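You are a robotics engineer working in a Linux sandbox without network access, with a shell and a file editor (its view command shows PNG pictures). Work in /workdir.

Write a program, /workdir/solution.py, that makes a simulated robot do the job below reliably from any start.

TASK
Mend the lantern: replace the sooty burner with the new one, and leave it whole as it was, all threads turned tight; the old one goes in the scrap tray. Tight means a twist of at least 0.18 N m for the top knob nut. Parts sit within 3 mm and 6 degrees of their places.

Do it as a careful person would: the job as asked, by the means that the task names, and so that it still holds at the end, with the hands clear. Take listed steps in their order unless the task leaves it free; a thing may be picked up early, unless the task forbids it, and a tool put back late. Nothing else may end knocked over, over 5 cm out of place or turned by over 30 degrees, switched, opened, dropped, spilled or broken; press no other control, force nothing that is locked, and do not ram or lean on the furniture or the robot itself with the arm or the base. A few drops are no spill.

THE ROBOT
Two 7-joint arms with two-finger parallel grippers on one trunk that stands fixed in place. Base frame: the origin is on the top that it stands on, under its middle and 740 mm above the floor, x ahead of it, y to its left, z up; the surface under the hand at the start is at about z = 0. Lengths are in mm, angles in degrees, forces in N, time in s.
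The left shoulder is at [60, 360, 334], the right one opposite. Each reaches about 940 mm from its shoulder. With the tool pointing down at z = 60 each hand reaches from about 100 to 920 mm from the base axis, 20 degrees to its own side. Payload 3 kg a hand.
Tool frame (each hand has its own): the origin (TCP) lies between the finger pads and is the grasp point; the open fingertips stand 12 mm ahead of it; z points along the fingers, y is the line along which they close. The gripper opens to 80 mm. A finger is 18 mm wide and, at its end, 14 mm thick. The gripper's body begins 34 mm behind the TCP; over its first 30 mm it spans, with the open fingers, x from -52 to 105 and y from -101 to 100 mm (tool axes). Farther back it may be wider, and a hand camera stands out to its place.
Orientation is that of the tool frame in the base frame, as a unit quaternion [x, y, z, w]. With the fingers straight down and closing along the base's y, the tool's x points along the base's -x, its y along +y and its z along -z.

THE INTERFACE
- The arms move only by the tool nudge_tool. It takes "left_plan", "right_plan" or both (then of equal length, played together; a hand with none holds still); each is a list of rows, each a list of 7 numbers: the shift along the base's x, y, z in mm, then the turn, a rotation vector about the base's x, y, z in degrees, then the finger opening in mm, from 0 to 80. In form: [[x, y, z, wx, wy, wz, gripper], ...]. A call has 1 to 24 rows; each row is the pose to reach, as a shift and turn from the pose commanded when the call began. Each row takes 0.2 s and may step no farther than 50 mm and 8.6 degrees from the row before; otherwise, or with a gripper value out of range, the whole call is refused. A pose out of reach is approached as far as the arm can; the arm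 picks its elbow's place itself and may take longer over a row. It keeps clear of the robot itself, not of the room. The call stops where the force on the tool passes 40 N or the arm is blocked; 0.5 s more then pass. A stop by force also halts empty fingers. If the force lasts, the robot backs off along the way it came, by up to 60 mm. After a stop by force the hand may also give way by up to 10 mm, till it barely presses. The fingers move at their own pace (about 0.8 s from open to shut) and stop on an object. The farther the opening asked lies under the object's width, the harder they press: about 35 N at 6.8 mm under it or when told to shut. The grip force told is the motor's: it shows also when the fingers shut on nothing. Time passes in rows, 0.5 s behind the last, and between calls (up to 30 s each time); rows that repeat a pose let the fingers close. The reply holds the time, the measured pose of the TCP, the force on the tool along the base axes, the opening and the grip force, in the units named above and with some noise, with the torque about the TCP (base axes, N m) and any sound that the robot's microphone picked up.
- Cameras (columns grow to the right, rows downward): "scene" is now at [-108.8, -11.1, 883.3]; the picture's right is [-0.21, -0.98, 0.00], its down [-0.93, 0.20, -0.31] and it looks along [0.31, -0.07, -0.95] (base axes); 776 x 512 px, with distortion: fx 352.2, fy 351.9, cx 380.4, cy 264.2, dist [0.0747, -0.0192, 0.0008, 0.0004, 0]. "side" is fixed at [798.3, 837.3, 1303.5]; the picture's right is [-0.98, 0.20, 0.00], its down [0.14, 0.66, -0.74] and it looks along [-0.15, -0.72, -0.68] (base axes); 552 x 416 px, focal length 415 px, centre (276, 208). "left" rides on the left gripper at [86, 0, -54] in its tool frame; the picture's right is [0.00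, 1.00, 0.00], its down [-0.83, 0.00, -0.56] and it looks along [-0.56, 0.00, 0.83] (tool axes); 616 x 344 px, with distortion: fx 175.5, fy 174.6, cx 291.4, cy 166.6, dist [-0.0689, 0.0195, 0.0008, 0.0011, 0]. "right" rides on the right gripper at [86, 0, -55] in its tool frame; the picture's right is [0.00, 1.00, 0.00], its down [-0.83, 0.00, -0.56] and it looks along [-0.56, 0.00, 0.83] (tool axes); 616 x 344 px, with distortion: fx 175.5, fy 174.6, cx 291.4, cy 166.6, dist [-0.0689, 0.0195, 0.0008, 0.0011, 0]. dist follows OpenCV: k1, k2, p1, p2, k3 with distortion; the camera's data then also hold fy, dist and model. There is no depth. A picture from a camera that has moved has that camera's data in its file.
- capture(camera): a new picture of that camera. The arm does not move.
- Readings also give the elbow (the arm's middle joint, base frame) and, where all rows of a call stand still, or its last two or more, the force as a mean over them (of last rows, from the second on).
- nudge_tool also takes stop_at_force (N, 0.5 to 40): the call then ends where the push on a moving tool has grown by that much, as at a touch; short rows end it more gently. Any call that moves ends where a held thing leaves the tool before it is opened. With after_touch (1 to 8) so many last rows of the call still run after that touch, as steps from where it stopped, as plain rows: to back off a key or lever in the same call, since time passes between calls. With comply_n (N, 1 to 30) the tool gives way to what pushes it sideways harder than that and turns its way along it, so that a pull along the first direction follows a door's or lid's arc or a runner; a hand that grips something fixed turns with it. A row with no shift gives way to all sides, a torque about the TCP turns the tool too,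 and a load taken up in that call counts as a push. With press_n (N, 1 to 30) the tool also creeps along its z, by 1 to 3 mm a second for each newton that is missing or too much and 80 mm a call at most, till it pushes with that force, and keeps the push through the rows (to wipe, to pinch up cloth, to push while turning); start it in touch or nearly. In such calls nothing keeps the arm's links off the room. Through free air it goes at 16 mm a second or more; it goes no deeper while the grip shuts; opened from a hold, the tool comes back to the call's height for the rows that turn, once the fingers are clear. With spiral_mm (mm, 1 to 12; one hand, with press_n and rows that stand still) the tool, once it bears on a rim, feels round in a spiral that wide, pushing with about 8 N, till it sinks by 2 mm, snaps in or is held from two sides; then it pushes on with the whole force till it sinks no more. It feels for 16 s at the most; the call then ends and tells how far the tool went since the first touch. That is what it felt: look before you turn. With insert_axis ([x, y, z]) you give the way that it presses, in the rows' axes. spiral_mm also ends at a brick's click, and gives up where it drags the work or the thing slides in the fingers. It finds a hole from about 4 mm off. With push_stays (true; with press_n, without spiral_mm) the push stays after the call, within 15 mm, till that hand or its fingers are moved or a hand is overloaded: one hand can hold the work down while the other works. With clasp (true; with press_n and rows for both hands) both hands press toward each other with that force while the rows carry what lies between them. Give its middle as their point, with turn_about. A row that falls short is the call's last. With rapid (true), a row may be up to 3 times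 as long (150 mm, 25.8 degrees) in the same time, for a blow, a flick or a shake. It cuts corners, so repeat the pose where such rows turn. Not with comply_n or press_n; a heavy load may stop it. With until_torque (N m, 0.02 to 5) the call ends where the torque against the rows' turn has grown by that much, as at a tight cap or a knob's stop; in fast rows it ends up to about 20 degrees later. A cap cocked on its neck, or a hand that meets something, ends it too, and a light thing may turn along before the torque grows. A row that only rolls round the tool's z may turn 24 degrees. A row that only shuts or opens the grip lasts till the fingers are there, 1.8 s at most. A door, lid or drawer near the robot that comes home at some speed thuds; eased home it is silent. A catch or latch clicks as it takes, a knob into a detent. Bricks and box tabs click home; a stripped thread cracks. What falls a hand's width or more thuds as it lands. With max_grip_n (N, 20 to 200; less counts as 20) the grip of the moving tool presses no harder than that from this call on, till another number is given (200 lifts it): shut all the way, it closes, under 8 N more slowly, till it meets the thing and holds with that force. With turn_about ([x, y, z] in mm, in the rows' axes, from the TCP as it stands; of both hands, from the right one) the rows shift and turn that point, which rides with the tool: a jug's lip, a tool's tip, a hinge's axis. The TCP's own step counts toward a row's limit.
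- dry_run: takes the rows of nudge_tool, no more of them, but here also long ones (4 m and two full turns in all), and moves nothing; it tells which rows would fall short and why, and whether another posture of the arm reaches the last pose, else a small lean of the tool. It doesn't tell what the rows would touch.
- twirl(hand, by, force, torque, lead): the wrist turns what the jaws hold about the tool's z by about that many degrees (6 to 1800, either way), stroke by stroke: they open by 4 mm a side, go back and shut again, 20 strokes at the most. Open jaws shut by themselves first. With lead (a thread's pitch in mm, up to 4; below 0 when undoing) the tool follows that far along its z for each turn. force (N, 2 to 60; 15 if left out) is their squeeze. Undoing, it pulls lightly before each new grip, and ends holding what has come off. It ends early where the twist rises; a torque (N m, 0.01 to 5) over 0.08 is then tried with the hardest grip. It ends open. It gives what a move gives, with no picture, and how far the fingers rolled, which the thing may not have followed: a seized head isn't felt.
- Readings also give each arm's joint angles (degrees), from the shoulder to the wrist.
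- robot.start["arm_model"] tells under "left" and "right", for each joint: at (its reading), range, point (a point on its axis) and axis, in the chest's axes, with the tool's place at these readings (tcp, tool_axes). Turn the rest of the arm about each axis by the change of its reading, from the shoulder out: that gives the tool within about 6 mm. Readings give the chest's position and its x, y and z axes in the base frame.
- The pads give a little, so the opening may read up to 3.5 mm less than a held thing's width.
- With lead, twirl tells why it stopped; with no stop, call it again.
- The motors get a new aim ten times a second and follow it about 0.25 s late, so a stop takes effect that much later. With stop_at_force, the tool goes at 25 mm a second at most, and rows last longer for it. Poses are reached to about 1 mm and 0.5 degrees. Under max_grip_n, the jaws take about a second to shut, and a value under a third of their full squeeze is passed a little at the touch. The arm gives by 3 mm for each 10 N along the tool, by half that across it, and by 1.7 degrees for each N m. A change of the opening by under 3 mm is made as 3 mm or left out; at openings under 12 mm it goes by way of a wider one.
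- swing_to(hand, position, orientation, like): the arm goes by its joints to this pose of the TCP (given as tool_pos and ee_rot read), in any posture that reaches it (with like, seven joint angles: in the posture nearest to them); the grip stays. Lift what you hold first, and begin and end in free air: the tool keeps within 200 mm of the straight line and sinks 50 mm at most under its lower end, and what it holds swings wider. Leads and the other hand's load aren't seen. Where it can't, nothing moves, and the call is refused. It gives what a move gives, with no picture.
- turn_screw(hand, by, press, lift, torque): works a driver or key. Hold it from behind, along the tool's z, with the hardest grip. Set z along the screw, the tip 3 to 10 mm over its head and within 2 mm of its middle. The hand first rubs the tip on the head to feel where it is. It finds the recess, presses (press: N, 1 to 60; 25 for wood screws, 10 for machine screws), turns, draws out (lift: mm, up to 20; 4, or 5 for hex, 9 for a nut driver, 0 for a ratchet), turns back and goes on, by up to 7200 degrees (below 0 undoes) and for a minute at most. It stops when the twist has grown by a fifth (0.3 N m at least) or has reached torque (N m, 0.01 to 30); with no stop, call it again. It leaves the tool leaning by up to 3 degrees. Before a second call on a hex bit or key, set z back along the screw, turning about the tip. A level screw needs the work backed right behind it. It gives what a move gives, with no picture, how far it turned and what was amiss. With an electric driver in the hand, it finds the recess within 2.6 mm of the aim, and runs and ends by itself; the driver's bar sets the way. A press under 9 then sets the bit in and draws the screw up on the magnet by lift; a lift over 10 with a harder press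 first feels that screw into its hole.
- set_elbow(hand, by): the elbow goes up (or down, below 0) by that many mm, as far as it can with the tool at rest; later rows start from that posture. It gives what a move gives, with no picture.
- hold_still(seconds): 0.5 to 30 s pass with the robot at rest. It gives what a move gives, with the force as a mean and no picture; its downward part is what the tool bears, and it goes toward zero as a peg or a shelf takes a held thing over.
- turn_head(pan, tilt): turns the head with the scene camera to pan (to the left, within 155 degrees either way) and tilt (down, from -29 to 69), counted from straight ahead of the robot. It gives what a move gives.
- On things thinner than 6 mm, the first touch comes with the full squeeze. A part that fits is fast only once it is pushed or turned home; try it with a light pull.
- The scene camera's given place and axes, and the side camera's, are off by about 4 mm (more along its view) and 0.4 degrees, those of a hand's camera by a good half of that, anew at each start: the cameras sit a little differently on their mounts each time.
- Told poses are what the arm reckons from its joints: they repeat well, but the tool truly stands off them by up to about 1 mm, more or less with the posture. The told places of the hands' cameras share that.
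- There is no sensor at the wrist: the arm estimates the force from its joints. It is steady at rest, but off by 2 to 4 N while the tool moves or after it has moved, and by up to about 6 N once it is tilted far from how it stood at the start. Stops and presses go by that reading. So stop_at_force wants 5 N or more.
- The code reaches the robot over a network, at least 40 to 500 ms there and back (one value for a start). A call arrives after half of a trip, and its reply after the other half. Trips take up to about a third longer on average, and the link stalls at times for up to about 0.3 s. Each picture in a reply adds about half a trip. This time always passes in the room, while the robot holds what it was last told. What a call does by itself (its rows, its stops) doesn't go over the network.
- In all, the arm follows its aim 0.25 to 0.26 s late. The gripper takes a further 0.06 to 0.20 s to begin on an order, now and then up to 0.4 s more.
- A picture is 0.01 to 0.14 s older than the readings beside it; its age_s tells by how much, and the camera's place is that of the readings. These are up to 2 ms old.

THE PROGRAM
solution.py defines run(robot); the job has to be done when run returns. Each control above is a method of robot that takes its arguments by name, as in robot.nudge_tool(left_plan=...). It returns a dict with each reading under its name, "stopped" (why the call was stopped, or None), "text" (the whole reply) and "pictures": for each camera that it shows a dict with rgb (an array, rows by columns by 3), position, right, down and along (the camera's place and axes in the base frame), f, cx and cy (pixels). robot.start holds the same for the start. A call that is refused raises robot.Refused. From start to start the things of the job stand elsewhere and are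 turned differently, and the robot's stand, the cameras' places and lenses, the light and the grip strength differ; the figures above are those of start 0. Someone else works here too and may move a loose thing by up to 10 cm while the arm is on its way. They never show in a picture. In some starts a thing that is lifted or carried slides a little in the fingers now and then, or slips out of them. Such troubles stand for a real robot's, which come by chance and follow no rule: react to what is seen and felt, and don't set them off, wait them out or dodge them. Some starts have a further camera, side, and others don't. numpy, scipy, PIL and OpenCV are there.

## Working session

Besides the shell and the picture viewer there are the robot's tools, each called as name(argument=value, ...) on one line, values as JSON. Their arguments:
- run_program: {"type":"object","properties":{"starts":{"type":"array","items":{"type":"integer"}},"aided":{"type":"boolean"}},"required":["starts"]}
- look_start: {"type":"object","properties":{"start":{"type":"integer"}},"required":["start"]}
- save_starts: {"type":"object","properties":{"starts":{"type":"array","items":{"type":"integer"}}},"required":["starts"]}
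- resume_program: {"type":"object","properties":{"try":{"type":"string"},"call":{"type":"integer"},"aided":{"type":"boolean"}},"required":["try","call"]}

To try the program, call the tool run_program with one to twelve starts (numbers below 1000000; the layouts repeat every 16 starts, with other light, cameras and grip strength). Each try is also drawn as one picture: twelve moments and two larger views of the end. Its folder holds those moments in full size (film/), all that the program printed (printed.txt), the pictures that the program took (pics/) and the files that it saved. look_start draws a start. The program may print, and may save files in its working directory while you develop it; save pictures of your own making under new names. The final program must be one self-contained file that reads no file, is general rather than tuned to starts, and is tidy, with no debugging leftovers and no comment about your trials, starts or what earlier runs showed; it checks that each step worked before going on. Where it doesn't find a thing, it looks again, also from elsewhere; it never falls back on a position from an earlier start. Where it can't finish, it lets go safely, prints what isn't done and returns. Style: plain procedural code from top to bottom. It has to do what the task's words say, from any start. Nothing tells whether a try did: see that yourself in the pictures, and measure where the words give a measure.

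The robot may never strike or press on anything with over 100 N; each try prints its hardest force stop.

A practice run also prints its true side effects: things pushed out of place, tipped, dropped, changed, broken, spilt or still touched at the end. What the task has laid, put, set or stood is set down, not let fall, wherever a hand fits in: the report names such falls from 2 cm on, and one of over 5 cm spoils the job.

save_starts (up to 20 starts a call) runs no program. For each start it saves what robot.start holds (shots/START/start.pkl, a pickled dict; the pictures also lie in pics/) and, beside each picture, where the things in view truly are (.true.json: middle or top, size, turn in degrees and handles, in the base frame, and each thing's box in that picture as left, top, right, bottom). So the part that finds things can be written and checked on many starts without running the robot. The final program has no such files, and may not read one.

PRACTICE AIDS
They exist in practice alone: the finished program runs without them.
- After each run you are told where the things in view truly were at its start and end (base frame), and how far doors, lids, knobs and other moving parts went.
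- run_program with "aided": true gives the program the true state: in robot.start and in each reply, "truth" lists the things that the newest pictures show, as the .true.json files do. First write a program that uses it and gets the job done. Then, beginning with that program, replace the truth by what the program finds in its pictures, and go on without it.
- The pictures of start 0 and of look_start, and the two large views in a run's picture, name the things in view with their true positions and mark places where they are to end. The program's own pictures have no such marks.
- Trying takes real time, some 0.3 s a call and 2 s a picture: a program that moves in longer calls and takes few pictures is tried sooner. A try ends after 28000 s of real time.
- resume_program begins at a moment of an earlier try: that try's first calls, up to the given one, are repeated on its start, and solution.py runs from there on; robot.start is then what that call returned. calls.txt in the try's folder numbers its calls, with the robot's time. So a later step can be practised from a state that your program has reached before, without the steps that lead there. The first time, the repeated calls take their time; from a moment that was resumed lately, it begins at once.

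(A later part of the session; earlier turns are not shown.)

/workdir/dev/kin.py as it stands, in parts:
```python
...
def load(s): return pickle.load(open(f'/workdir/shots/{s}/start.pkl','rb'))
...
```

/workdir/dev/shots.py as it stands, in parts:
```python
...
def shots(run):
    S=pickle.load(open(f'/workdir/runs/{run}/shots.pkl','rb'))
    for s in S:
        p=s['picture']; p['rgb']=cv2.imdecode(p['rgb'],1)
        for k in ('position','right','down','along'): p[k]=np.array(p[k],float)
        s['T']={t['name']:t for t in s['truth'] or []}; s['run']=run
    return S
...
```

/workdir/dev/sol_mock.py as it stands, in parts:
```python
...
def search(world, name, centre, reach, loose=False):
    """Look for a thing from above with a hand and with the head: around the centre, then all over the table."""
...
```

run_program(starts=[512,513,514,515,516,517,518,519,520,521,522,523], aided=true)

```text
start 512: the program ran to its end; ended at 1118 s after 661 calls; force stops 0; side effects: none; picture: runs/039_start512/film.png
truly, at the start (base frame, mm): hire lantern tank middle [92.0, -191.0, 99.0], turned -157.0 degrees; burner middle [127.0, -545.0, 18.0], turned -15.0 degrees; gauze mantle middle [93.0, -190.0, 117.0], turned -157.0 degrees; lantern globe middle [93.0, -190.0, 110.0], turned -157.0 degrees; lantern shade middle [93.0, -190.0, 175.0], turned -157.0 degrees; top knob nut middle [93.0, -190.0, 200.0], turned -157.0 degrees; sooty burner middle [93.0, -190.0, 87.0], turned -157.0 degrees; scrap tray top [184.0, 220.0, 4.0], turned -54.0 degrees; lantern leaflet middle [328.0, -175.0, 133.0], turned -98.0 degrees; teal t-shirt middle [571.0, -566.0, 37.0], its own corners (two of the hem, then the upper outer ends) [[492.0, -570.0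, 6.0], [564.0, -562.0, 6.0], [620.0, -664.0, 6.0], [516.0, -489.0, 6.0]], the middle of its top edge [655.0, -588.0, 10.0], 21% lying open; washing basket middle [568.0, -575.0, 40.0], turned -90.0 degrees; spare part stand middle [171.0, -493.0, 11.0], turned -103.0 degrees
truly, at the end (base frame, mm): hire lantern tank middle [93.0, -194.0, 99.0], turned -157.0 degrees; gauze mantle middle [94.0, -194.0, 117.0], turned -155.0 degrees; lantern globe middle [93.0, -193.0, 110.0], turned -77.0 degrees; lantern shade middle [93.0, -193.0, 175.0], turned 165.0 degrees; top knob nut middle [93.0, -193.0, 200.0], turned -54.0 degrees; sooty burner middle [191.0, 222.0, 16.0], turned 125.0 degrees; scrap tray top [184.0, 220.0, 4.0], turned -54.0 degrees; lantern leaflet middle [328.0, -175.0, 133.0], turned -98.0 degrees; spare part stand middle [171.0, -490.0, 11.0], turned -103.0 degrees
cpu 55 Missed('shade') | Missed('shade') | The lantern is mended. twist 0.29

start 513: the program ran to its end; ended at 845 s after 466 calls; force stops 0; side effects: none; picture: runs/039_start513/film.png
truly, at the start (base frame, mm): hire lantern tank middle [164.0, -171.0, 99.0], turned -125.0 degrees; burner middle [195.0, -345.0, 21.0], turned -171.0 degrees; lantern globe middle [165.0, -170.0, 110.0], turned -125.0 degrees; lantern shade middle [165.0, -170.0, 175.0], turned -125.0 degrees; top knob nut middle [165.0, -170.0, 200.0], turned -125.0 degrees; sooty burner middle [165.0, -170.0, 87.0], turned -125.0 degrees; scrap tray top [229.0, 334.0, 4.0], turned -98.0 degrees; lantern leaflet middle [440.0, 58.0, 133.0], turned -82.0 degrees; spare part stand middle [230.0, -383.0, 11.0], turned -115.0 degrees
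truly, at the end (base frame, mm): hire lantern tank middle [163.0, -171.0, 99.0], turned -124.0 degrees; lantern shade middle [163.0, -171.0, 175.0], turned -123.0 degrees; top knob nut middle [163.0, -171.0, 200.0], turned -20.0 degrees; sooty burner middle [237.0, 333.0, 16.0], turned 165.0 degrees; scrap tray top [229.0, 334.0, 4.0], turned -98.0 degrees; spare part stand middle [230.0, -383.0, 11.0], turned -115.0 degrees; lantern leaflet middle [440.0, 58.0, 133.0], turned -82.0 degrees
cpu 42 The lantern is mended. twist 0.27

start 514: the program ran to its end; ended at 1063 s after 629 calls; force stops 0; side effects: none; picture: runs/039_start514/film.png
truly, at the start (base frame, mm): hire lantern tank middle [127.0, -193.0, 99.0], turned -62.0 degrees; burner middle [193.0, -412.0, 18.0], turned -150.0 degrees; lantern globe middle [126.0, -192.0, 110.0], turned -62.0 degrees; lantern shade middle [126.0, -192.0, 175.0], turned -62.0 degrees; top knob nut middle [126.0, -192.0, 200.0], turned -62.0 degrees; sooty burner middle [126.0, -192.0, 87.0], turned -62.0 degrees; scrap tray top [250.0, 214.0, 4.0], turned -114.0 degrees; lantern leaflet middle [425.0, -141.0, 133.0], turned -87.0 degrees; spare part stand middle [208.0, -480.0, 11.0], turned -110.0 degrees; teal t-shirt middle [621.0, -516.0, 37.0], its own corners (two of the hem, then the upper outer ends) [[542.0, -520.0, 6.0], [614.0, -512.0, 6.0], [670.0, -614.0, 6.0], [566.0, -439.0, 6.0]], the middle of its top edge [705.0, -538.0, 10.0], 21% lying open; washing basket middle [618.0, -525.0, 40.0], turned -90.0 degrees
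truly, at the end (base frame, mm): hire lantern tank middle [127.0, -197.0, 99.0], turned -69.0 degrees; lantern shade middle [127.0, -197.0, 175.0], turned -54.0 degrees; top knob nut middle [126.0, -197.0, 200.0], turned 44.0 degrees; sooty burner middle [255.0, 211.0, 16.0], turned -110.0 degrees; scrap tray top [250.0, 214.0, 4.0], turned -114.0 degrees; lantern leaflet middle [425.0, -141.0, 133.0], turned -87.0 degrees; spare part stand middle [207.0, -480.0, 11.0], turned -110.0 degrees
cpu 78 Dropped('globe') | Dropped('globe') | Dropped('shield') | Dropped('shade') | The lantern is mended. twist 0.25

start 515: the program ran to its end; ended at 952 s after 479 calls; force stops 0; side effects: none; picture: runs/039_start515/film.png
truly, at the start (base frame, mm): hire lantern tank middle [105.0, -157.0, 99.0], turned -67.0 degrees; burner middle [219.0, -375.0, 21.0], turned 61.0 degrees; lantern shade middle [105.0, -156.0, 175.0], turned -67.0 degrees; top knob nut middle [105.0, -156.0, 200.0], turned -67.0 degrees; scrap tray top [244.0, 222.0, 4.0], turned -79.0 degrees; lantern leaflet middle [459.0, -136.0, 133.0], turned -86.0 degrees; teal t-shirt middle [621.0, -516.0, 37.0], its own corners (two of the hem, then the upper outer ends) [[542.0, -520.0, 6.0], [614.0, -512.0, 6.0], [670.0, -614.0, 6.0], [566.0, -439.0, 6.0]], the middle of its top edge [705.0, -538.0, 10.0], 21% lying open; washing basket middle [618.0, -525.0, 40.0], turned -90.0 degrees; spare part stand middle [212.0, -427.0, 11.0], turned -73.0 degrees
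truly, at the end (base frame, mm): hire lantern tank middle [104.0, -157.0, 99.0], turned -68.0 degrees; lantern shade middle [103.0, -156.0, 175.0], turned -70.0 degrees; top knob nut middle [103.0, -156.0, 200.0], turned 51.0 degrees; sooty burner middle [260.0, 229.0, 16.0], turned -58.0 degrees; scrap tray top [244.0, 222.0, 4.0], turned -79.0 degrees; lantern leaflet middle [459.0, -136.0, 133.0], turned -86.0 degrees; spare part stand middle [212.0, -427.0, 11.0], turned -73.0 degrees
cpu 59 Dropped('burner') | Missed('rod') | The lantern is mended. twist 0.29

start 516: the program ran to its end; ended at 1133 s after 547 calls; force stops 0; side effects: none; picture: runs/039_start516/film.png
truly, at the start (base frame, mm): hire lantern tank middle [83.0, -134.0, 99.0], turned -77.0 degrees; burner middle [247.0, -391.0, 21.0], turned 113.0 degrees; lantern shade middle [83.0, -133.0, 175.0], turned -77.0 degrees; top knob nut middle [83.0, -133.0, 200.0], turned -77.0 degrees; sooty burner middle [83.0, -133.0, 87.0], turned -77.0 degrees; scrap tray top [230.0, 352.0, 4.0], turned -126.0 degrees; lantern leaflet middle [345.0, -25.0, 133.0], turned -86.0 degrees; teal t-shirt middle [621.0, -416.0, 37.0], its own corners (two of the hem, then the upper outer ends) [[542.0, -420.0, 6.0], [614.0, -412.0, 6.0], [670.0, -514.0, 6.0], [566.0, -339.0, 6.0]], the middle of its top edge [705.0, -438.0, 10.0], 21% lying open; washing basket middle [618.0, -425.0, 40.0], turned -90.0 degrees
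truly, at the end (base frame, mm): hire lantern tank middle [83.0, -136.0, 99.0], turned -98.0 degrees; lantern shade middle [83.0, -135.0, 175.0], turned -104.0 degrees; top knob nut middle [83.0, -136.0, 200.0], turned 4.0 degrees; sooty burner middle [238.0, 352.0, 16.0], turned -66.0 degrees; scrap tray top [230.0, 352.0, 4.0], turned -126.0 degrees; lantern leaflet middle [345.0, -25.0, 133.0], turned -86.0 degrees; spare part stand middle [239.0, -350.0, 11.0], turned -76.0 degrees
cpu 65 Dropped('chimney') | Dropped('globe') | Dropped('sooty burner') | Missed('rod') | The lantern is mended. twist 0.29

start 517: the program ran to its end; ended at 908 s after 473 calls; force stops 0; side effects: none; picture: runs/039_start517/film.png
truly, at the start (base frame, mm): hire lantern tank middle [81.0, -149.0, 99.0], turned -59.0 degrees; burner middle [245.0, -383.0, 21.0], turned -30.0 degrees; gauze mantle middle [80.0, -148.0, 117.0], turned -59.0 degrees; lantern globe middle [80.0, -148.0, 110.0], turned -59.0 degrees; heat shield middle [80.0, -148.0, 153.0], turned -59.0 degrees; lantern shade middle [80.0, -148.0, 175.0], turned -59.0 degrees; top knob nut middle [80.0, -148.0, 200.0], turned -59.0 degrees; sooty burner middle [80.0, -148.0, 87.0], turned -59.0 degrees; scrap tray top [209.0, 228.0, 4.0], turned -110.0 degrees; lantern leaflet middle [370.0, -116.0, 133.0], turned -77.0 degrees; spare part stand middle [240.0, -420.0, 11.0], turned -86.0 degrees
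truly, at the end (base frame, mm): hire lantern tank middle [82.0, -150.0, 99.0], turned -60.0 degrees; burner middle [82.0, -149.0, 87.0], turned 40.0 degrees; gauze mantle middle [81.0, -149.0, 117.0], turned -62.0 degrees; lantern globe middle [81.0, -150.0, 110.0], turned -54.0 degrees; heat shield middle [81.0, -150.0, 153.0], turned -53.0 degrees; lantern shade middle [81.0, -149.0, 175.0], turned -60.0 degrees; top knob nut middle [81.0, -149.0, 200.0], turned -4.0 degrees; sooty burner middle [223.0, 238.0, 16.0], turned -55.0 degrees; scrap tray top [209.0, 228.0, 4.0], turned -110.0 degrees; lantern leaflet middle [370.0, -116.0, 133.0], turned -77.0 degrees
cpu 51 The lantern is mended. twist 0.31

start 518: the program ran to its end; ended at 1162 s after 732 calls; force stops 0; side effects: none; picture: runs/039_start518/film.png
truly, at the start (base frame, mm): hire lantern tank middle [82.0, -199.0, 99.0], turned -91.0 degrees; burner middle [248.0, -355.0, 21.0], turned 147.0 degrees; lantern shade middle [82.0, -198.0, 175.0], turned -91.0 degrees; top knob nut middle [82.0, -198.0, 200.0], turned -91.0 degrees; scrap tray top [257.0, 272.0, 4.0], turned -104.0 degrees; teal t-shirt middle [621.0, -466.0, 37.0], its own corners (two of the hem, then the upper outer ends) [[542.0, -470.0, 6.0], [614.0, -462.0, 6.0], [670.0, -564.0, 6.0], [566.0, -389.0, 6.0]], the middle of its top edge [705.0, -488.0, 10.0], 21% lying open; lantern leaflet middle [409.0, -74.0, 133.0], turned -99.0 degrees; washing basket middle [618.0, -475.0, 40.0], turned -90.0 degrees
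truly, at the end (base frame, mm): hire lantern tank middle [78.0, -202.0, 99.0], turned -114.0 degrees; lantern shade middle [78.0, -202.0, 175.0], turned -106.0 degrees; top knob nut middle [78.0, -202.0, 200.0], turned -4.0 degrees; scrap tray top [257.0, 272.0, 4.0], turned -104.0 degrees; spare part stand middle [213.0, -399.0, 11.0], turned -85.0 degrees; lantern leaflet middle [409.0, -74.0, 133.0], turned -99.0 degrees
cpu 49 Missed('tray') | Missed('nut') | The lantern is mended. twist 0.34

start 519: the program ran to its end; ended at 812 s after 461 calls; force stops 0; side effects: none; picture: runs/039_start519/film.png
truly, at the start (base frame, mm): hire lantern tank middle [204.0, 44.0, 99.0], turned -130.0 degrees; burner middle [175.0, -282.0, 12.0], turned 107.0 degrees; gauze mantle middle [205.0, 44.0, 117.0], turned -130.0 degrees; lantern globe middle [205.0, 44.0, 110.0], turned -130.0 degrees; lantern shade middle [205.0, 44.0, 175.0], turned -130.0 degrees; top knob nut middle [205.0, 44.0, 200.0], turned -130.0 degrees; sooty burner middle [205.0, 44.0, 87.0], turned -130.0 degrees; scrap tray top [240.0, 319.0, 4.0], turned -90.0 degrees; lantern leaflet middle [454.0, 15.0, 133.0], turned -79.0 degrees
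truly, at the end (base frame, mm): hire lantern tank middle [203.0, 43.0, 99.0], turned -132.0 degrees; burner middle [203.0, 44.0, 87.0], turned 12.0 degrees; gauze mantle middle [203.0, 44.0, 117.0], turned -100.0 degrees; lantern globe middle [202.0, 43.0, 110.0], turned 137.0 degrees; heat shield middle [203.0, 44.0, 153.0], turned 94.0 degrees; slotted chimney middle [203.0, 44.0, 160.0], turned 115.0 degrees; lantern shade middle [203.0, 44.0, 175.0], turned -148.0 degrees; top knob nut middle [204.0, 43.0, 200.0], turned -31.0 degrees; sooty burner middle [257.0, 310.0, 16.0], turned -57.0 degrees; scrap tray top [240.0, 319.0, 4.0], turned -90.0 degrees; lantern leaflet middle [454.0, 15.0, 133.0], turned -79.0 degrees; scrap tray middle [240.0, 319.0, 15.0], turned -90.0 degrees
cpu 54 Dropped('globe') | The lantern is mended. twist 0.26

start 520: the program ran to its end; ended at 969 s after 503 calls; force stops 0; side effects: none; picture: runs/039_start520/film.png
truly, at the start (base frame, mm): hire lantern tank middle [21.0, -146.0, 99.0], turned -104.0 degrees; burner middle [238.0, -306.0, 21.0], turned -25.0 degrees; lantern shade middle [22.0, -145.0, 175.0], turned -104.0 degrees; top knob nut middle [22.0, -145.0, 200.0], turned -104.0 degrees; scrap tray top [244.0, 356.0, 4.0], turned -110.0 degrees; lantern leaflet middle [424.0, -21.0, 133.0], turned -97.0 degrees; spare part stand middle [241.0, -347.0, 11.0], turned -99.0 degrees; teal t-shirt middle [621.0, -416.0, 37.0], its own corners (two of the hem, then the upper outer ends) [[542.0, -420.0, 6.0], [614.0, -412.0, 6.0], [670.0, -514.0, 6.0], [566.0, -339.0, 6.0]], the middle of its top edge [705.0, -438.0, 10.0], 21% lying open; washing basket middle [618.0, -425.0, 40.0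], turned -90.0 degrees
truly, at the end (base frame, mm): hire lantern tank middle [21.0, -147.0, 99.0], turned -102.0 degrees; lantern shade middle [22.0, -146.0, 175.0], turned -102.0 degrees; top knob nut middle [21.0, -146.0, 200.0], turned -42.0 degrees; sooty burner middle [254.0, 358.0, 16.0], turned -89.0 degrees; scrap tray top [244.0, 356.0, 4.0], turned -110.0 degrees; spare part stand middle [241.0, -347.0, 11.0], turned -99.0 degrees
cpu 53 Missed('rod') | The lantern is mended. twist 0.37

start 521: the program ran to its end; ended at 799 s after 463 calls; force stops 0; side effects: none; picture: runs/039_start521/film.png
truly, at the start (base frame, mm): hire lantern tank middle [159.0, -174.0, 99.0], turned -103.0 degrees; burner middle [260.0, -442.0, 21.0], turned 173.0 degrees; gauze mantle middle [159.0, -173.0, 117.0], turned -103.0 degrees; lantern globe middle [159.0, -173.0, 110.0], turned -103.0 degrees; lantern shade middle [159.0, -173.0, 175.0], turned -103.0 degrees; top knob nut middle [159.0, -173.0, 200.0], turned -103.0 degrees; sooty burner middle [159.0, -173.0, 87.0], turned -103.0 degrees; scrap tray top [242.0, 215.0, 4.0], turned -87.0 degrees; lantern leaflet middle [454.0, -37.0, 133.0], turned -80.0 degrees
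truly, at the end (base frame, mm): hire lantern tank middle [160.0, -173.0, 99.0], turned -103.0 degrees; burner middle [159.0, -172.0, 87.0], turned -127.0 degrees; lantern shade middle [160.0, -172.0, 175.0], turned -98.0 degrees; top knob nut middle [160.0, -172.0, 200.0], turned 12.0 degrees; sooty burner middle [247.0, 212.0, 16.0], turned -130.0 degrees; scrap tray top [242.0, 215.0, 4.0], turned -87.0 degrees; lantern leaflet middle [454.0, -37.0, 133.0], turned -80.0 degrees; spare part stand middle [214.0, -411.0, 11.0], turned -92.0 degrees
cpu 50 The lantern is mended. twist 0.29

start 522: the program ran to its end; ended at 978 s after 596 calls; force stops 0; side effects: none; picture: runs/039_start522/film.png
truly, at the start (base frame, mm): hire lantern tank middle [87.0, -199.0, 99.0], turned -74.0 degrees; burner middle [195.0, -335.0, 21.0], turned -146.0 degrees; lantern shade middle [87.0, -198.0, 175.0], turned -74.0 degrees; top knob nut middle [87.0, -198.0, 200.0], turned -74.0 degrees; sooty burner middle [87.0, -198.0, 87.0], turned -74.0 degrees; scrap tray top [225.0, 337.0, 4.0], turned -105.0 degrees; spare part stand middle [231.0, -336.0, 11.0], turned -102.0 degrees; lantern leaflet middle [376.0, 14.0, 133.0], turned -91.0 degrees; teal t-shirt middle [621.0, -416.0, 37.0], its own corners (two of the hem, then the upper outer ends) [[542.0, -420.0, 6.0], [614.0, -412.0, 6.0], [670.0, -514.0, 6.0], [566.0, -339.0, 6.0]], the middle of its top edge [705.0, -438.0, 10.0], 21% lying open; washing basket middle [618.0, -425.0, 40.0], turned -90.0 degrees
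truly, at the end (base frame, mm): hire lantern tank middle [88.0, -202.0, 99.0], turned -77.0 degrees; burner middle [88.0, -202.0, 87.0], turned -92.0 degrees; lantern shade middle [88.0, -201.0, 175.0], turned -94.0 degrees; top knob nut middle [88.0, -201.0, 200.0], turned 29.0 degrees; sooty burner middle [234.0, 342.0, 16.0], turned -107.0 degrees; scrap tray top [225.0, 337.0, 4.0], turned -105.0 degrees; spare part stand middle [231.0, -336.0, 11.0], turned -102.0 degrees; lantern leaflet middle [376.0, 14.0, 133.0], turned -91.0 degrees
cpu 45 The lantern is mended. twist 0.3

start 523: the program ran to its end; ended at 854 s after 466 calls; force stops 0; side effects: none; picture: runs/039_start523/film.png
truly, at the start (base frame, mm): hire lantern tank middle [137.0, -22.0, 99.0], turned -114.0 degrees; burner middle [176.0, -417.0, 21.0], turned -6.0 degrees; lantern shade middle [137.0, -21.0, 175.0], turned -114.0 degrees; top knob nut middle [137.0, -21.0, 200.0], turned -114.0 degrees; scrap tray top [223.0, 245.0, 4.0], turned -106.0 degrees; lantern leaflet middle [457.0, -44.0, 133.0], turned -101.0 degrees
truly, at the end (base frame, mm): hire lantern tank middle [135.0, -25.0, 99.0], turned -113.0 degrees; burner middle [136.0, -24.0, 87.0], turned 45.0 degrees; lantern shade middle [136.0, -24.0, 175.0], turned 140.0 degrees; top knob nut middle [136.0, -24.0, 200.0], turned -57.0 degrees; sooty burner middle [223.0, 237.0, 16.0], turned 131.0 degrees; scrap tray top [223.0, 245.0, 4.0], turned -106.0 degrees; lantern leaflet middle [457.0, -44.0, 133.0], turned -101.0 degrees; scrap tray middle [223.0, 245.0, 15.0], turned -106.0 degrees
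cpu 59 Dropped('nut') | Dropped('burner') | The lantern is mended. twist 0.27
```

```bash
cd /workdir; for s in 516 518; do echo == $s; grep -n "^> \|TRUTH hire\|SETBACK" runs/039_start$s/log.txt | grep -B1 "TRUTH hire" | grep -v "^--" | cut -c1-120 | head -50; done
```

```text
== 516
== 518
603:> seat_nut 18
890:      TRUTH hire lantern tank [  82. -199.   99.] -> [  78. -202.   99.] tilt 0 yaw -113.0
```

```bash
cd /workdir; cat dev/hooks.py
```

```text
# ================================================================ development only: logging
import pickle, time, sys, traceback
np.set_printoptions(precision=1, suppress=True, linewidth=200)
LOG = {'shots': [], 'truth': {}, 'calls': 0}
def SAVE(world, camera, label, reply):
    picture = dict(reply['pictures'][camera]); picture['rgb'] = cv2.imencode('.png', picture['rgb'])[1]
    LOG['shots'].append({'label': label, 'camera': camera, 'picture': picture, 'truth': reply.get('truth'), 'call': LOG['calls'],
        'reply': {k: v for k, v in world['reply'].items() if k not in ('pictures', 'truth')}, 'held': world['held'], 'stack': list(world['stack']),
        'where': {k: v.copy() for k, v in world['where'].items() if k in world['blocks']}, 'stance': dict(world['stance'])})
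class Logged:
    def __init__(self, robot): self.robot, self.start, self.Refused = robot, robot.start, robot.Refused
    def __getattr__(self, name):
        def call(**kw):
            LOG['calls'] += 1
            try: r = getattr(self.robot, name)(**kw)
            except self.Refused as e:
                print('  #%d %s REFUSED %s' % (LOG['calls'], name, e), np.array(kw.get('position', 0)), np.round(kw.get('like', 0))); LOG['calls'] -= 1; raise
            if name == 'capture':
                LOG['T'] = {t['name']: t for t in r.get('truth') or []}
                if r['pictures']: SAVE(LOG['world'], kw['camera'], LOG['op'], r)
            h = kw.get('hand') or ('left' if 'left_plan' in kw else 'right' if 'right_plan' in kw else LOG.get('h', 'left')); LOG['h'] = h
            opts = {k: v for k, v in kw.items() if k in ('press_n', 'until_torque', 'spiral_mm') or (k, v) == ('stop_at_force', 12)}; opts = {k[:5]: v for k, v in opts.items()}
            if name == 'dry_run':
                if 'short' in r['text']: print('  #%d dry:' % LOG['calls'], r['text'][:200])
            elif 'time_s' in r and h + '_tool_pos' in r:
                A = Rotation.from_quat(r[h + '_ee_rot']).as_matrix(); hd, tl = np.degrees(np.arctan2([A[0, 1], A[2, 0]], [-A[1, 1], -A[2, 2]]))
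                extra = ['touch' if 'as much as was asked' in l else l[:110] for l in r['text'].split('\n') if not l.startswith(('stops so far', 'left_', 'right_', 'chest', 'head', 'time_s', 'left joints', 'right joints', 'truth')) and l]
                print('  #%d t%.0f %s %s n%d %s h%.0f t%.0f g%.1f F%s Tz%.2f q%s' % (LOG['calls'], r['time_s'], name[:5], h[0], len(kw.get(h + '_plan', [])), np.array(r[h + '_tool_pos']), hd, tl,
                      r[h + '_finger_gap'], np.round(r[h + '_wrist_force']).astype(int), r[h + '_torque'][2], np.round(r[h + '_joint angles']).astype(int)), opts or '', extra or '')
            for t in r.get('truth', []) or []:
                if t['name'] not in [*TRUE_ALL.values(), 'washing basket']: continue
                if t['name'] == 'scrap tray': t = dict(t, centre=[*t.get('centre', t.get('top'))[:2], 4], tilt=0)
                c = np.array(t.get('centre', t.get('top'))); old = LOG['truth'].get(t['name']); held = LOG['world']['held']
                if old is not None and (np.abs(c - old[0]).max() > 3.5 or abs(t.get('tilt', 0) - old[1]) > 2) and not (held and TRUE_NAMES[held] == t['name']):
                    print('      TRUTH', t['name'], old[0], '->', c, 'tilt', t.get('tilt'), 'yaw', t['yaw']); old = None
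                if old is None or (held and TRUE_NAMES[held] == t['name']): LOG['truth'][t['name']] = (c, t.get('tilt', 0))
            return r
        return call
TRUE_NAMES = {'nut': 'top knob nut', 'shade': 'lantern shade', 'chimney': 'slotted chimney', 'shield': 'heat shield', 'globe': 'lantern globe',
        'mantle': 'gauze mantle', 'sooty burner': 'sooty burner', 'burner': 'burner'}
def traced(f):
    def g(world, *a, **k):
        LOG['op'] = ' '.join([f.__name__] + [str(x) for x in a if isinstance(x, (str, int))]); print('>', LOG['op']); return f(world, *a, **k)
    return g
for _n in ('take', 'park', 'thread', 'scrap', 'relay', 'reserve', 'unscrew', 'seat_nut', 'screw_on', 'rest', 'survey', 'search', 'find_loose', 'pick_fallen', 'inspect', 'pick_anyhow', 'finish', 'let_go_safely'): globals()[_n] = traced(globals()[_n])
TRUE_ALL = dict(TRUE_NAMES, lantern='hire lantern tank', tray='scrap tray', leaflet='lantern leaflet', stand='spare part stand')
_spot, _sight, _look, _settle = spot, sight, look, settle
def settle(*a, **k):
    r = _settle(*a, **k); LOG['score'] = r[1]; return r
def spot(*a, **k):
    r = _spot(*a, **k); LOG['score'] = r[1]; return r
def true_place(name):
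    t = LOG.get('T', {}).get(TRUE_ALL[name])
    if t is None: return None
    c = np.array(t.get('centre', t.get('top')), float); a = np.radians(t['yaw'])
    return np.array([*(c[:2] - (name == 'lantern') * np.array([np.cos(a), np.sin(a)])), c[2] - PARTS[name]['height'] / 2 if name in PARTS else 0])
def sight(world, view, name, centre, reach, fallen=False):
    r = _sight(world, view, name, centre, reach, fallen); p = true_place(name)
    print('    SIGHT', view.get('camera'), name, 'reach', reach, 'F' * bool(fallen), 'ok' if r else 'NO', '%.2f' % LOG.get('score', 1), *([world['where'][name], np.array(world['stance'][name], float)] if r else []),
          *(['err', world['where'][name] - p] if r and p is not None else ['true', p]), 'T', (LOG.get('T', {}).get(TRUE_ALL[name]) or {}).get('tilt')); return r
_fit = best_fit
def best_fit(world, view, name, centre, reach, loose=False):
    r = _fit(world, view, name, centre, reach, loose); LOG['score'] = r[1]
    if sys._getframe(1).f_code.co_name == 'search': print('    FIT', view.get('camera'), name, '%.2f' % r[1], r[0], 'true', true_place(name))
    return r
def look(world, camera):
    v = _look(world, camera)
    if world['held'] and camera == world['hand']:
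        p = true_place(world['held']); o = world['offset']
        print('    HELD', world['held'], o, '%.2f' % LOG.get('score', 1), *(['err', o + v['tcp'] - p] if p is not None and o is not None and 'tcp' in v else []))
    return v
_inspect = inspect
def inspect(world, name):
    _inspect(world, name); p = true_place(name); t = LOG.get('T', {}).get(TRUE_ALL[name]) or {}
    print('    INSPECT', name, world['where'][name], np.array(world['stance'][name], float), 'err', None if p is None else world['where'][name] - p, 'T', t.get('tilt'), t.get('yaw'))
_release = release
def release(world):
    v = _release(world); T = {t['name']: t['yaw'] for t in world['reply'].get('truth') or []}
    print('twist %.2f' % v, 'tank', T.get('hire lantern tank'), 'rel', wrapped(T.get('hire lantern tank', 0) - T.get('top knob nut', 0))); return v
_next = next_step
def next_step(world):
    try: _next(world)
    except Missed as m: print('SETBACK', repr(m)); raise
_begin, _run = begin, run
def begin(robot):
    LOG['world'] = _begin(robot); return LOG['world']
def run(robot):
    import contextlib
    LOG.update(shots=[], truth={}, calls=0, op='', T={t['name']: t for t in robot.start.get('truth') or []}); t0 = time.process_time()
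    with open('log.txt', 'w', buffering=1) as f, contextlib.redirect_stdout(f if type(robot).__name__ != 'Mock' else sys.stdout):
        try: _run(Logged(robot))
        except Exception as e: traceback.print_exc(file=sys.stdout); print('CRASH', repr(e)[:80])
    print('cpu', round(time.process_time() - t0), ' | '.join(l.strip()[:70] for l in open('log.txt') if l.startswith(('SETBACK', 'Not done', 'CRASH', 'Stopped', 'The l'))).replace('SETBACK ', '').replace(' arm found no clear way', '')[:330], 'twist', round(LOG['world'].get('twist', -1), 2))
    pickle.dump(LOG['shots'], open('shots.pkl', 'wb'))
```

```bash
cd /workdir; for s in 516 518; do echo == $s; grep "^> unscrew\|^> screw_on\|^twist" runs/039_start$s/log.txt | awk '{ if ($1==">") printf "\n%s %s: ", $2,$3; else printf "%s/%s ", $2,$4 }' | cut -c1-1800; done; cat > dev/yaw.py <<'E'
import pickle,sys
for r in sys.argv[1:]:
    S=pickle.load(open(r+'/shots.pkl','rb')); last=None; out=[]
    for s in S:
        for t in s['truth'] or []:
            if t['name']=='hire lantern tank':
                if last is None or abs(t['yaw']-last)>2: out.append('%s#%d:%.0f'%(s['label'],s['call'],t['yaw'])); last=t['yaw']
    print(r[-12:],out)
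E
python3 dev/yaw.py runs/039_start516 runs/039_start518 runs/039_start514
```

```text
== 516

unscrew 87: 0.00/-77.0 0.05/-77.0 -0.04/-77.0 0.03/-77.0 0.03/-77.0 0.03/-77.0 -0.01/-77.0 0.00/-77.0 0.03/-77.0 0.01/-77.0 -0.03/-76.0 0.03/-76.0 -0.01/-76.0 
screw_on 87: -0.02/-79.0 -0.03/-80.0 -0.08/-81.0 -0.12/-82.0 -0.01/-82.0 -0.28/-82.0 0.01/-82.0 -0.02/-82.0 -0.03/-82.0 -0.07/-82.0 -0.15/-82.0 -0.04/-82.0 -0.05/-82.0 0.00/-82.0 0.01/-82.0 0.09/-83.0 0.20/-86.0 0.04/-90.0 0.41/-94.0 0.43/-98.0 
== 518

unscrew 18: -0.11/-91.0 -0.13/-91.0 0.25/-91.0 0.04/-90.0 0.08/-90.0 -0.04/-90.0 -0.09/-90.0 0.04/-90.0 0.00/-90.0 0.02/-90.0 0.00/-90.0 0.03/-90.0 0.05/-90.0 -0.04/-90.0 0.07/-90.0 -0.01/-90.0 -0.01/-90.0 -0.02/-90.0 0.13/-90.0 0.28/-90.0 0.00/-90.0 0.07/-90.0 0.05/-90.0 0.03/-90.0 0.08/-89.0 0.07/-89.0 0.14/-89.0 0.05/-89.0 0.05/-89.0 -0.09/-89.0 0.12/-89.0 -0.14/-89.0 0.15/-89.0 -0.01/-89.0 -0.09/-89.0 0.15/-89.0 0.03/-89.0 -0.05/-89.0 0.15/-89.0 -0.01/-89.0 -0.12/-89.0 0.02/-89.0 -0.03/-89.0 -0.04/-89.0 0.05/-89.0 0.14/-89.0 0.07/-89.0 0.05/-89.0 0.02/-89.0 0.03/-89.0 0.03/-89.0 0.04/-89.0 0.03/-89.0 0.01/-89.0 0.01/-89.0 0.02/-89.0 -0.06/-89.0 0.02/-89.0 -0.07/-89.0 -0.08/-89.0 -0.03/-89.0 -0.07/-89.0 0.01/-89.0 
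screw_on 18: -0.07/-89.0 -0.07/-89.0 0.01/-89.0 -0.08/-89.0 -0.05/-89.0 0.05/-89.0 0.02/-89.0 0.03/-89.0 -0.09/-89.0 -0.01/-89.0 -0.04/-89.0 -0.02/-89.0 0.07/-89.0 -0.05/-89.0 0.03/-89.0 0.02/-89.0 0.02/-89.0 0.03/-89.0 -0.09/-89.0 0.04/-89.0 0.12/-89.0 -0.01/-89.0 -0.04/-89.0 0.05/-89.0 0.01/-89.0 -0.08/-89.0 -0.12/-89.0 -0.10/-89.0 -0.01/-89.0 0.01/-89.0 -0.14/-89.0 -0.13/-89.0 -0.06/-89.0 -0.02/-89.0 -0.07/-89.0 -0.15/-89.0 -0.10/-89.0 -0.12/-89.0 0.03/-89.0 -0.05/-89.0 0.01/-89.0 0.02/-89.0 -0.08/-89.0 -0.06/-89.0 -0.04/-89.0 -0.02/-89.0 0.03/-89.0 -0.02/-89.0 -0.04/-89.0 0.05/-89.0 -0.01/-89.0 0.10/-89.0 -0.07/-89.0 -0.09/-89.0 -0.04/-89.0 -0.06/-89.0 -0.06/-89.0 0.04/-89.0 0.03/-89.0 -0.04/-89.0 0.14/-91.0 0.16/-91.0 0.07/-92.0 0.22/-93.0 0.38/-97.0 0.41/-114.0 
039_start516 ['rest left#4:-77', 'finish#546:-98']
039_start518 ['rest left#4:-91', 'finish#731:-114']
039_start514 ['rest left#6:-62', 'finish#628:-69']
```

```bash
cd /workdir; cat > dev/tw.py <<'E'
import sys,glob,numpy as np
for r in sorted(sum([glob.glob('runs/%s_*'%a) for a in sys.argv[1:]],[])):
    try: L=open(r+'/log.txt').read().split('\n')
    except: continue
    idx=[i for i,l in enumerate(L) if l.startswith('> screw_on')]
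    if not idx: continue
    A=[l.split() for l in L if l.startswith('twist')]
    T=[l.split() for l in L[idx[-1]:] if l.startswith('twist')]
    if len(T)<8: continue
    try:
        y0=float(A[0][3]); re=float(T[-1][5])
        print(r[5:].replace('start',''),' '.join('%5.2f'%float(t[1]) for t in T[-7:]),'| yaw',' '.join('%3.0f'%((float(t[3])-y0+180)%360-180) for t in T[-7:]),'| rel',' '.join('%4.0f'%float(t[5]) for t in T[-6:]))
    except Exception as e: print(r,e)
E
python3 dev/tw.py 034 035 036 039
```

```text
034_100  0.05 -0.02 -0.11 -0.01  0.31  0.26  0.40 | yaw   6   6   6   6   6   5   4 | rel -180 -160 -140 -120 -102  -99
034_101 -0.01  0.06  0.09  0.03  0.30  0.24  0.30 | yaw -33 -33 -33 -33 -33 -33 -37 | rel -124 -103  -83  -64  -59  -57
034_102 -0.03  0.07  0.03 -0.05  0.30  0.26  0.42 | yaw   2   2   2   2   1   0  -2 | rel -163 -143 -124 -105  -92  -82
034_103  0.04  0.00  0.05  0.05  0.38  0.21  0.43 | yaw  -6  -6  -7  -9 -13 -18 -28 | rel -138 -119 -101  -86  -83  -77
034_104  0.04 -0.01 -0.03  0.08  0.26  0.16  0.46 | yaw   2   2   3   3   3   2   0 | rel -128 -101  -75  -57  -46  -45
034_105 -0.07  0.01  0.06  0.11  0.21  0.26  0.60 | yaw   0   0   0   0   0  -3  -3 | rel -176 -156 -138 -120 -114 -103
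034_107  0.02 -0.03  0.02  0.07  0.16  0.32  0.29 | yaw  -1  -1  -1  -1  -1  -1  -2 | rel  -95  -75  -55  -37  -22  -21
034_108 -0.01 -0.08  0.18  0.18  0.03  0.45  0.58 | yaw   5   5   5   4   4   3   0 | rel -139 -118  -91  -81  -76  -75
034_110 -0.02  0.19  0.00  0.06  0.09  0.31  0.36 | yaw   3   3   3   3   2   1  -1 | rel  -72  -52  -32  -13    6    5
034_112  0.08 -0.03  0.12  0.18  0.20  0.25  0.53 | yaw  -2  -2  -2  -2  -2  -8  -9 | rel -141 -121 -102  -93  -88  -83
034_114  0.06  0.04  0.06  0.17  0.29  0.25  0.49 | yaw   0   0   0  -1  -1  -3  -9 | rel -175 -155 -136 -130 -122 -120
034_99  0.04  0.01  0.02  0.02  0.30  0.36  0.43 | yaw  -2  -2  -2  -2  -2  -5  -5 | rel  154  174 -163 -143 -127 -122
035_209  0.20  0.32  0.13  0.13  0.30  0.26  0.33 | yaw   2   0  -9 -10 -10 -11 -11 | rel -102 -102 -101  -98  -98  -97
035_210 -0.02  0.01  0.04  0.11  0.21  0.33  0.41 | yaw   1   1   1   1   0  -2  -3 | rel  171 -169 -149 -130 -117 -107
035_213 -0.04  0.06  0.07  0.02  0.19  0.46  0.39 | yaw   1   1   1   1   0   0   0 | rel -135 -115  -92  -73  -55  -51
035_214 -0.02  0.03 -0.02  0.06  0.16  0.32  0.36 | yaw   0   0   0   0   0  -2  -2 | rel -165 -143 -124 -116 -107 -103
035_215 -0.05  0.00  0.02  0.07  0.20  0.39  0.35 | yaw   1   1   1   1   1   1   0 | rel -164 -146 -126 -116 -104 -104
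035_218  0.01 -0.04 -0.02 -0.10  0.38  0.17  0.30 | yaw   0   0   0   0   0   0   0 | rel  170 -169 -149 -131 -124 -121
035_220  0.02  0.13 -0.02  0.01  0.35  0.13  0.30 | yaw   0   0   0   0   0   0  -1 | rel  179 -162 -142 -122 -109  -96
035_221 -0.13  0.01  0.14  0.08  0.29  0.28  0.49 | yaw   3   3   3   3   2   2   1 | rel -160 -140 -121 -104  -98  -98
035_222 -0.03  0.00  0.03  0.16  0.19  0.30  0.28 | yaw  -4  -4  -4  -4  -6  -7 -10 | rel  -68  -48  -34  -25  -20  -21
035_223  0.01 -0.01  0.05  0.08  0.18  0.38  0.49 | yaw   1   1   1   1   1   1   0 | rel  141  161 -179 -159 -140 -138
036_214  0.03 -0.10  0.09  0.05  0.14  0.32  0.38 | yaw   7   7   7   7   7   4   4 | rel -159 -137 -117 -100  -87  -84
036_320  0.09  0.02  0.03  0.05  0.31  0.26  0.24 | yaw   6   6   6   6   5   3  -2 | rel  172 -169 -150 -134 -131 -129
036_321 -0.02 -0.14 -0.01  0.07  0.04  0.46  0.29 | yaw   1   1   1   1   1   1  -3 | rel  -43  -23   -3   16   33   36
036_323 -0.02  0.04  0.06  0.20  0.25  0.22  0.34 | yaw   8   8   8   8   8   8   7 | rel -177 -157 -137 -126 -116 -112
036_324 -0.06 -0.01  0.05 -0.03  0.22  0.37  0.28 | yaw   5   5   5   6   4  -1  -5 | rel  173 -166 -140 -123 -108 -107
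036_326  0.03  0.02  0.03  0.12  0.30  0.25  0.27 | yaw   1   1   1   1   1   0   0 | rel -145 -125 -106 -100  -96  -90
036_329 -0.07  0.05  0.01  0.06  0.25  0.25  0.28 | yaw   0   0   0   0   0  -1  -1 | rel -170 -151 -132 -120 -107 -107
036_333 -0.03  0.02  0.09 -0.05  0.15  0.21  0.40 | yaw  -4  -4  -4  -4  -4  -4  -4 | rel  169 -171 -151 -126 -110 -103
039_512 -0.06  0.25  0.08  0.20  0.12  0.23  0.51 | yaw   0   0   0  -1  -1  -1  -2 | rel -166 -146 -139 -120 -108 -103
039_513  0.02  0.23  0.23  0.12  0.16  0.28  0.37 | yaw   2   2   2   2   2   1   1 | rel -105 -105 -105 -104 -104 -104
039_514 -0.09 -0.10  0.06  0.31  0.15  0.14  0.45 | yaw   0   0   0   0  -1  -6  -7 | rel -155 -136 -126 -122 -116 -113
039_515 -0.04  0.02  0.01  0.06  0.19  0.33  0.34 | yaw   1   1   1   1   1   0  -1 | rel  161 -179 -159 -140 -122 -119
039_516  0.00  0.01  0.09  0.20  0.04  0.41  0.43 | yaw  -5  -5  -6  -9 -13 -17 -21 | rel -153 -134 -118 -111 -102 -102
039_517  0.00  0.02  0.14  0.15  0.18  0.31  0.44 | yaw   0   0   0   0   0   0  -1 | rel -102  -82  -71  -63  -57  -56
039_518 -0.04  0.14  0.16  0.07  0.22  0.38  0.41 | yaw   2   0   0  -1  -2  -6 -23 | rel -167 -147 -129 -111 -110 -110
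039_519 -0.16 -0.05 -0.02 -0.06  0.09  0.32  0.36 | yaw  -1  -1  -1  -1  -1  -2  -2 | rel  177 -163 -143 -123 -106 -101
039_520  0.18  0.01 -0.01  0.19  0.26  0.24  0.62 | yaw   1   1   1   1   1   1   0 | rel -124 -104  -84  -74  -66  -60
039_521 -0.01  0.05  0.01  0.15  0.26  0.26  0.35 | yaw   0   0   0   0   0   0   0 | rel -175 -155 -136 -117 -116 -115
039_522 -0.05  0.01  0.00  0.17  0.15  0.36  0.39 | yaw   0   0   0  -1  -3  -3  -3 | rel -167 -146 -128 -117 -107 -106
039_523 -0.05 -0.08  0.06 -0.01  0.08  0.32  0.42 | yaw   3   3   3   3   3   2   1 | rel -137 -117  -97  -77  -59  -56
```

```bash
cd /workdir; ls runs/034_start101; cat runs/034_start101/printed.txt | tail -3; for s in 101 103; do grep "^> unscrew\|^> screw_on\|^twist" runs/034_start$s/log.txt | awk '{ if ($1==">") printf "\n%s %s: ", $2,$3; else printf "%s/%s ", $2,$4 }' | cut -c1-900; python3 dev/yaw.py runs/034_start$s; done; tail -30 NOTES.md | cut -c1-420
```

```text
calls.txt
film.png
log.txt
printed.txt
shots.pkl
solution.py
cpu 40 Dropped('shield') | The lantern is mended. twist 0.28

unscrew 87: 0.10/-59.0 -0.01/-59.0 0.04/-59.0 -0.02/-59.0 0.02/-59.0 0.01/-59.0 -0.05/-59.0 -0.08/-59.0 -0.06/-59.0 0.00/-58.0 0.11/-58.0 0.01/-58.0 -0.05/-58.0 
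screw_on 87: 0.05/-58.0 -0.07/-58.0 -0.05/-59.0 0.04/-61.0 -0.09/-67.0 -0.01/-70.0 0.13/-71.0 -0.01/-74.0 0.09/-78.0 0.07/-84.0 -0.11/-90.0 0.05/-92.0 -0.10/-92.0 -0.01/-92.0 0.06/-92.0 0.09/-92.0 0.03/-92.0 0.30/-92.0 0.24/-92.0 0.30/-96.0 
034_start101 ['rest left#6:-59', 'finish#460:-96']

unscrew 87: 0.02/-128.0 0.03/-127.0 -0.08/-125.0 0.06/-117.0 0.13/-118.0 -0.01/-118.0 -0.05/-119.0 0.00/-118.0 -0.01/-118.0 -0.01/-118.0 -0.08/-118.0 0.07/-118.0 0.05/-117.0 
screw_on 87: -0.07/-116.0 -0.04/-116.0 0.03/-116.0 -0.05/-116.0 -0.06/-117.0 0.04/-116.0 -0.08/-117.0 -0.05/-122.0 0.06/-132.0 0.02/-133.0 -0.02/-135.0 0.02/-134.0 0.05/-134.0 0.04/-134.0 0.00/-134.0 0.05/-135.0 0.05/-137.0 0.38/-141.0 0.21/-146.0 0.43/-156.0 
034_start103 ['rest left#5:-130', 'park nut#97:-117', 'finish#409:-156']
```

```bash
cd /workdir; cat > dev/tw2.py <<'E'
import sys,glob,re,numpy as np
for r in sorted(sum([glob.glob('runs/%s_*'%a) for a in sys.argv[1:]],[])):
    try: L=open(r+'/log.txt').read().split('\n')
    except: continue
    idx=[i for i,l in enumerate(L) if l.startswith('> screw_on')]
    if not idx: continue
    M=L[idx[-1]:]
    T=[l.split() for l in M if l.startswith('twist')]
    H=[l for l in M if 'HELD nut' in l]
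    if len(T)<8 or not H: continue
    P=[re.search(r'\[([^\]]*)\] h(-?\d+).*F\[([^\]]*)\]',l).groups() for l in M if "'press': 8" in l]
    F=np.array([[float(v) for v in p[2].split()] for p in P]); h=np.radians(float(P[1][1]))
    f=F[1:-1].mean(0); 
    print(r[5:].replace('start',''),L[idx[-1]][-2:],'turn %3.0f'%((float(T[-7][3])-float(T[0][3])+180)%360-180),'Fx %.1f Fy %.1f'%(f[0]*np.cos(h)+f[1]*np.sin(h),f[0]*np.sin(h)-f[1]*np.cos(h)),'h',P[1][1],H[-1].strip()[9:])
E
python3 dev/tw2.py 034 035 036 039; grep -n "> screw_on" runs/034_start101/log.txt
```

```text
430:> screw_on 87Traceback (most recent call last):
  File "/workdir/dev/tw2.py", line 12, in <module>
    F=np.array([[float(v) for v in p[2].split()] for p in P]); h=np.radians(float(P[1][1]))
                                                                                  ~^^^
IndexError: list index out of range
```

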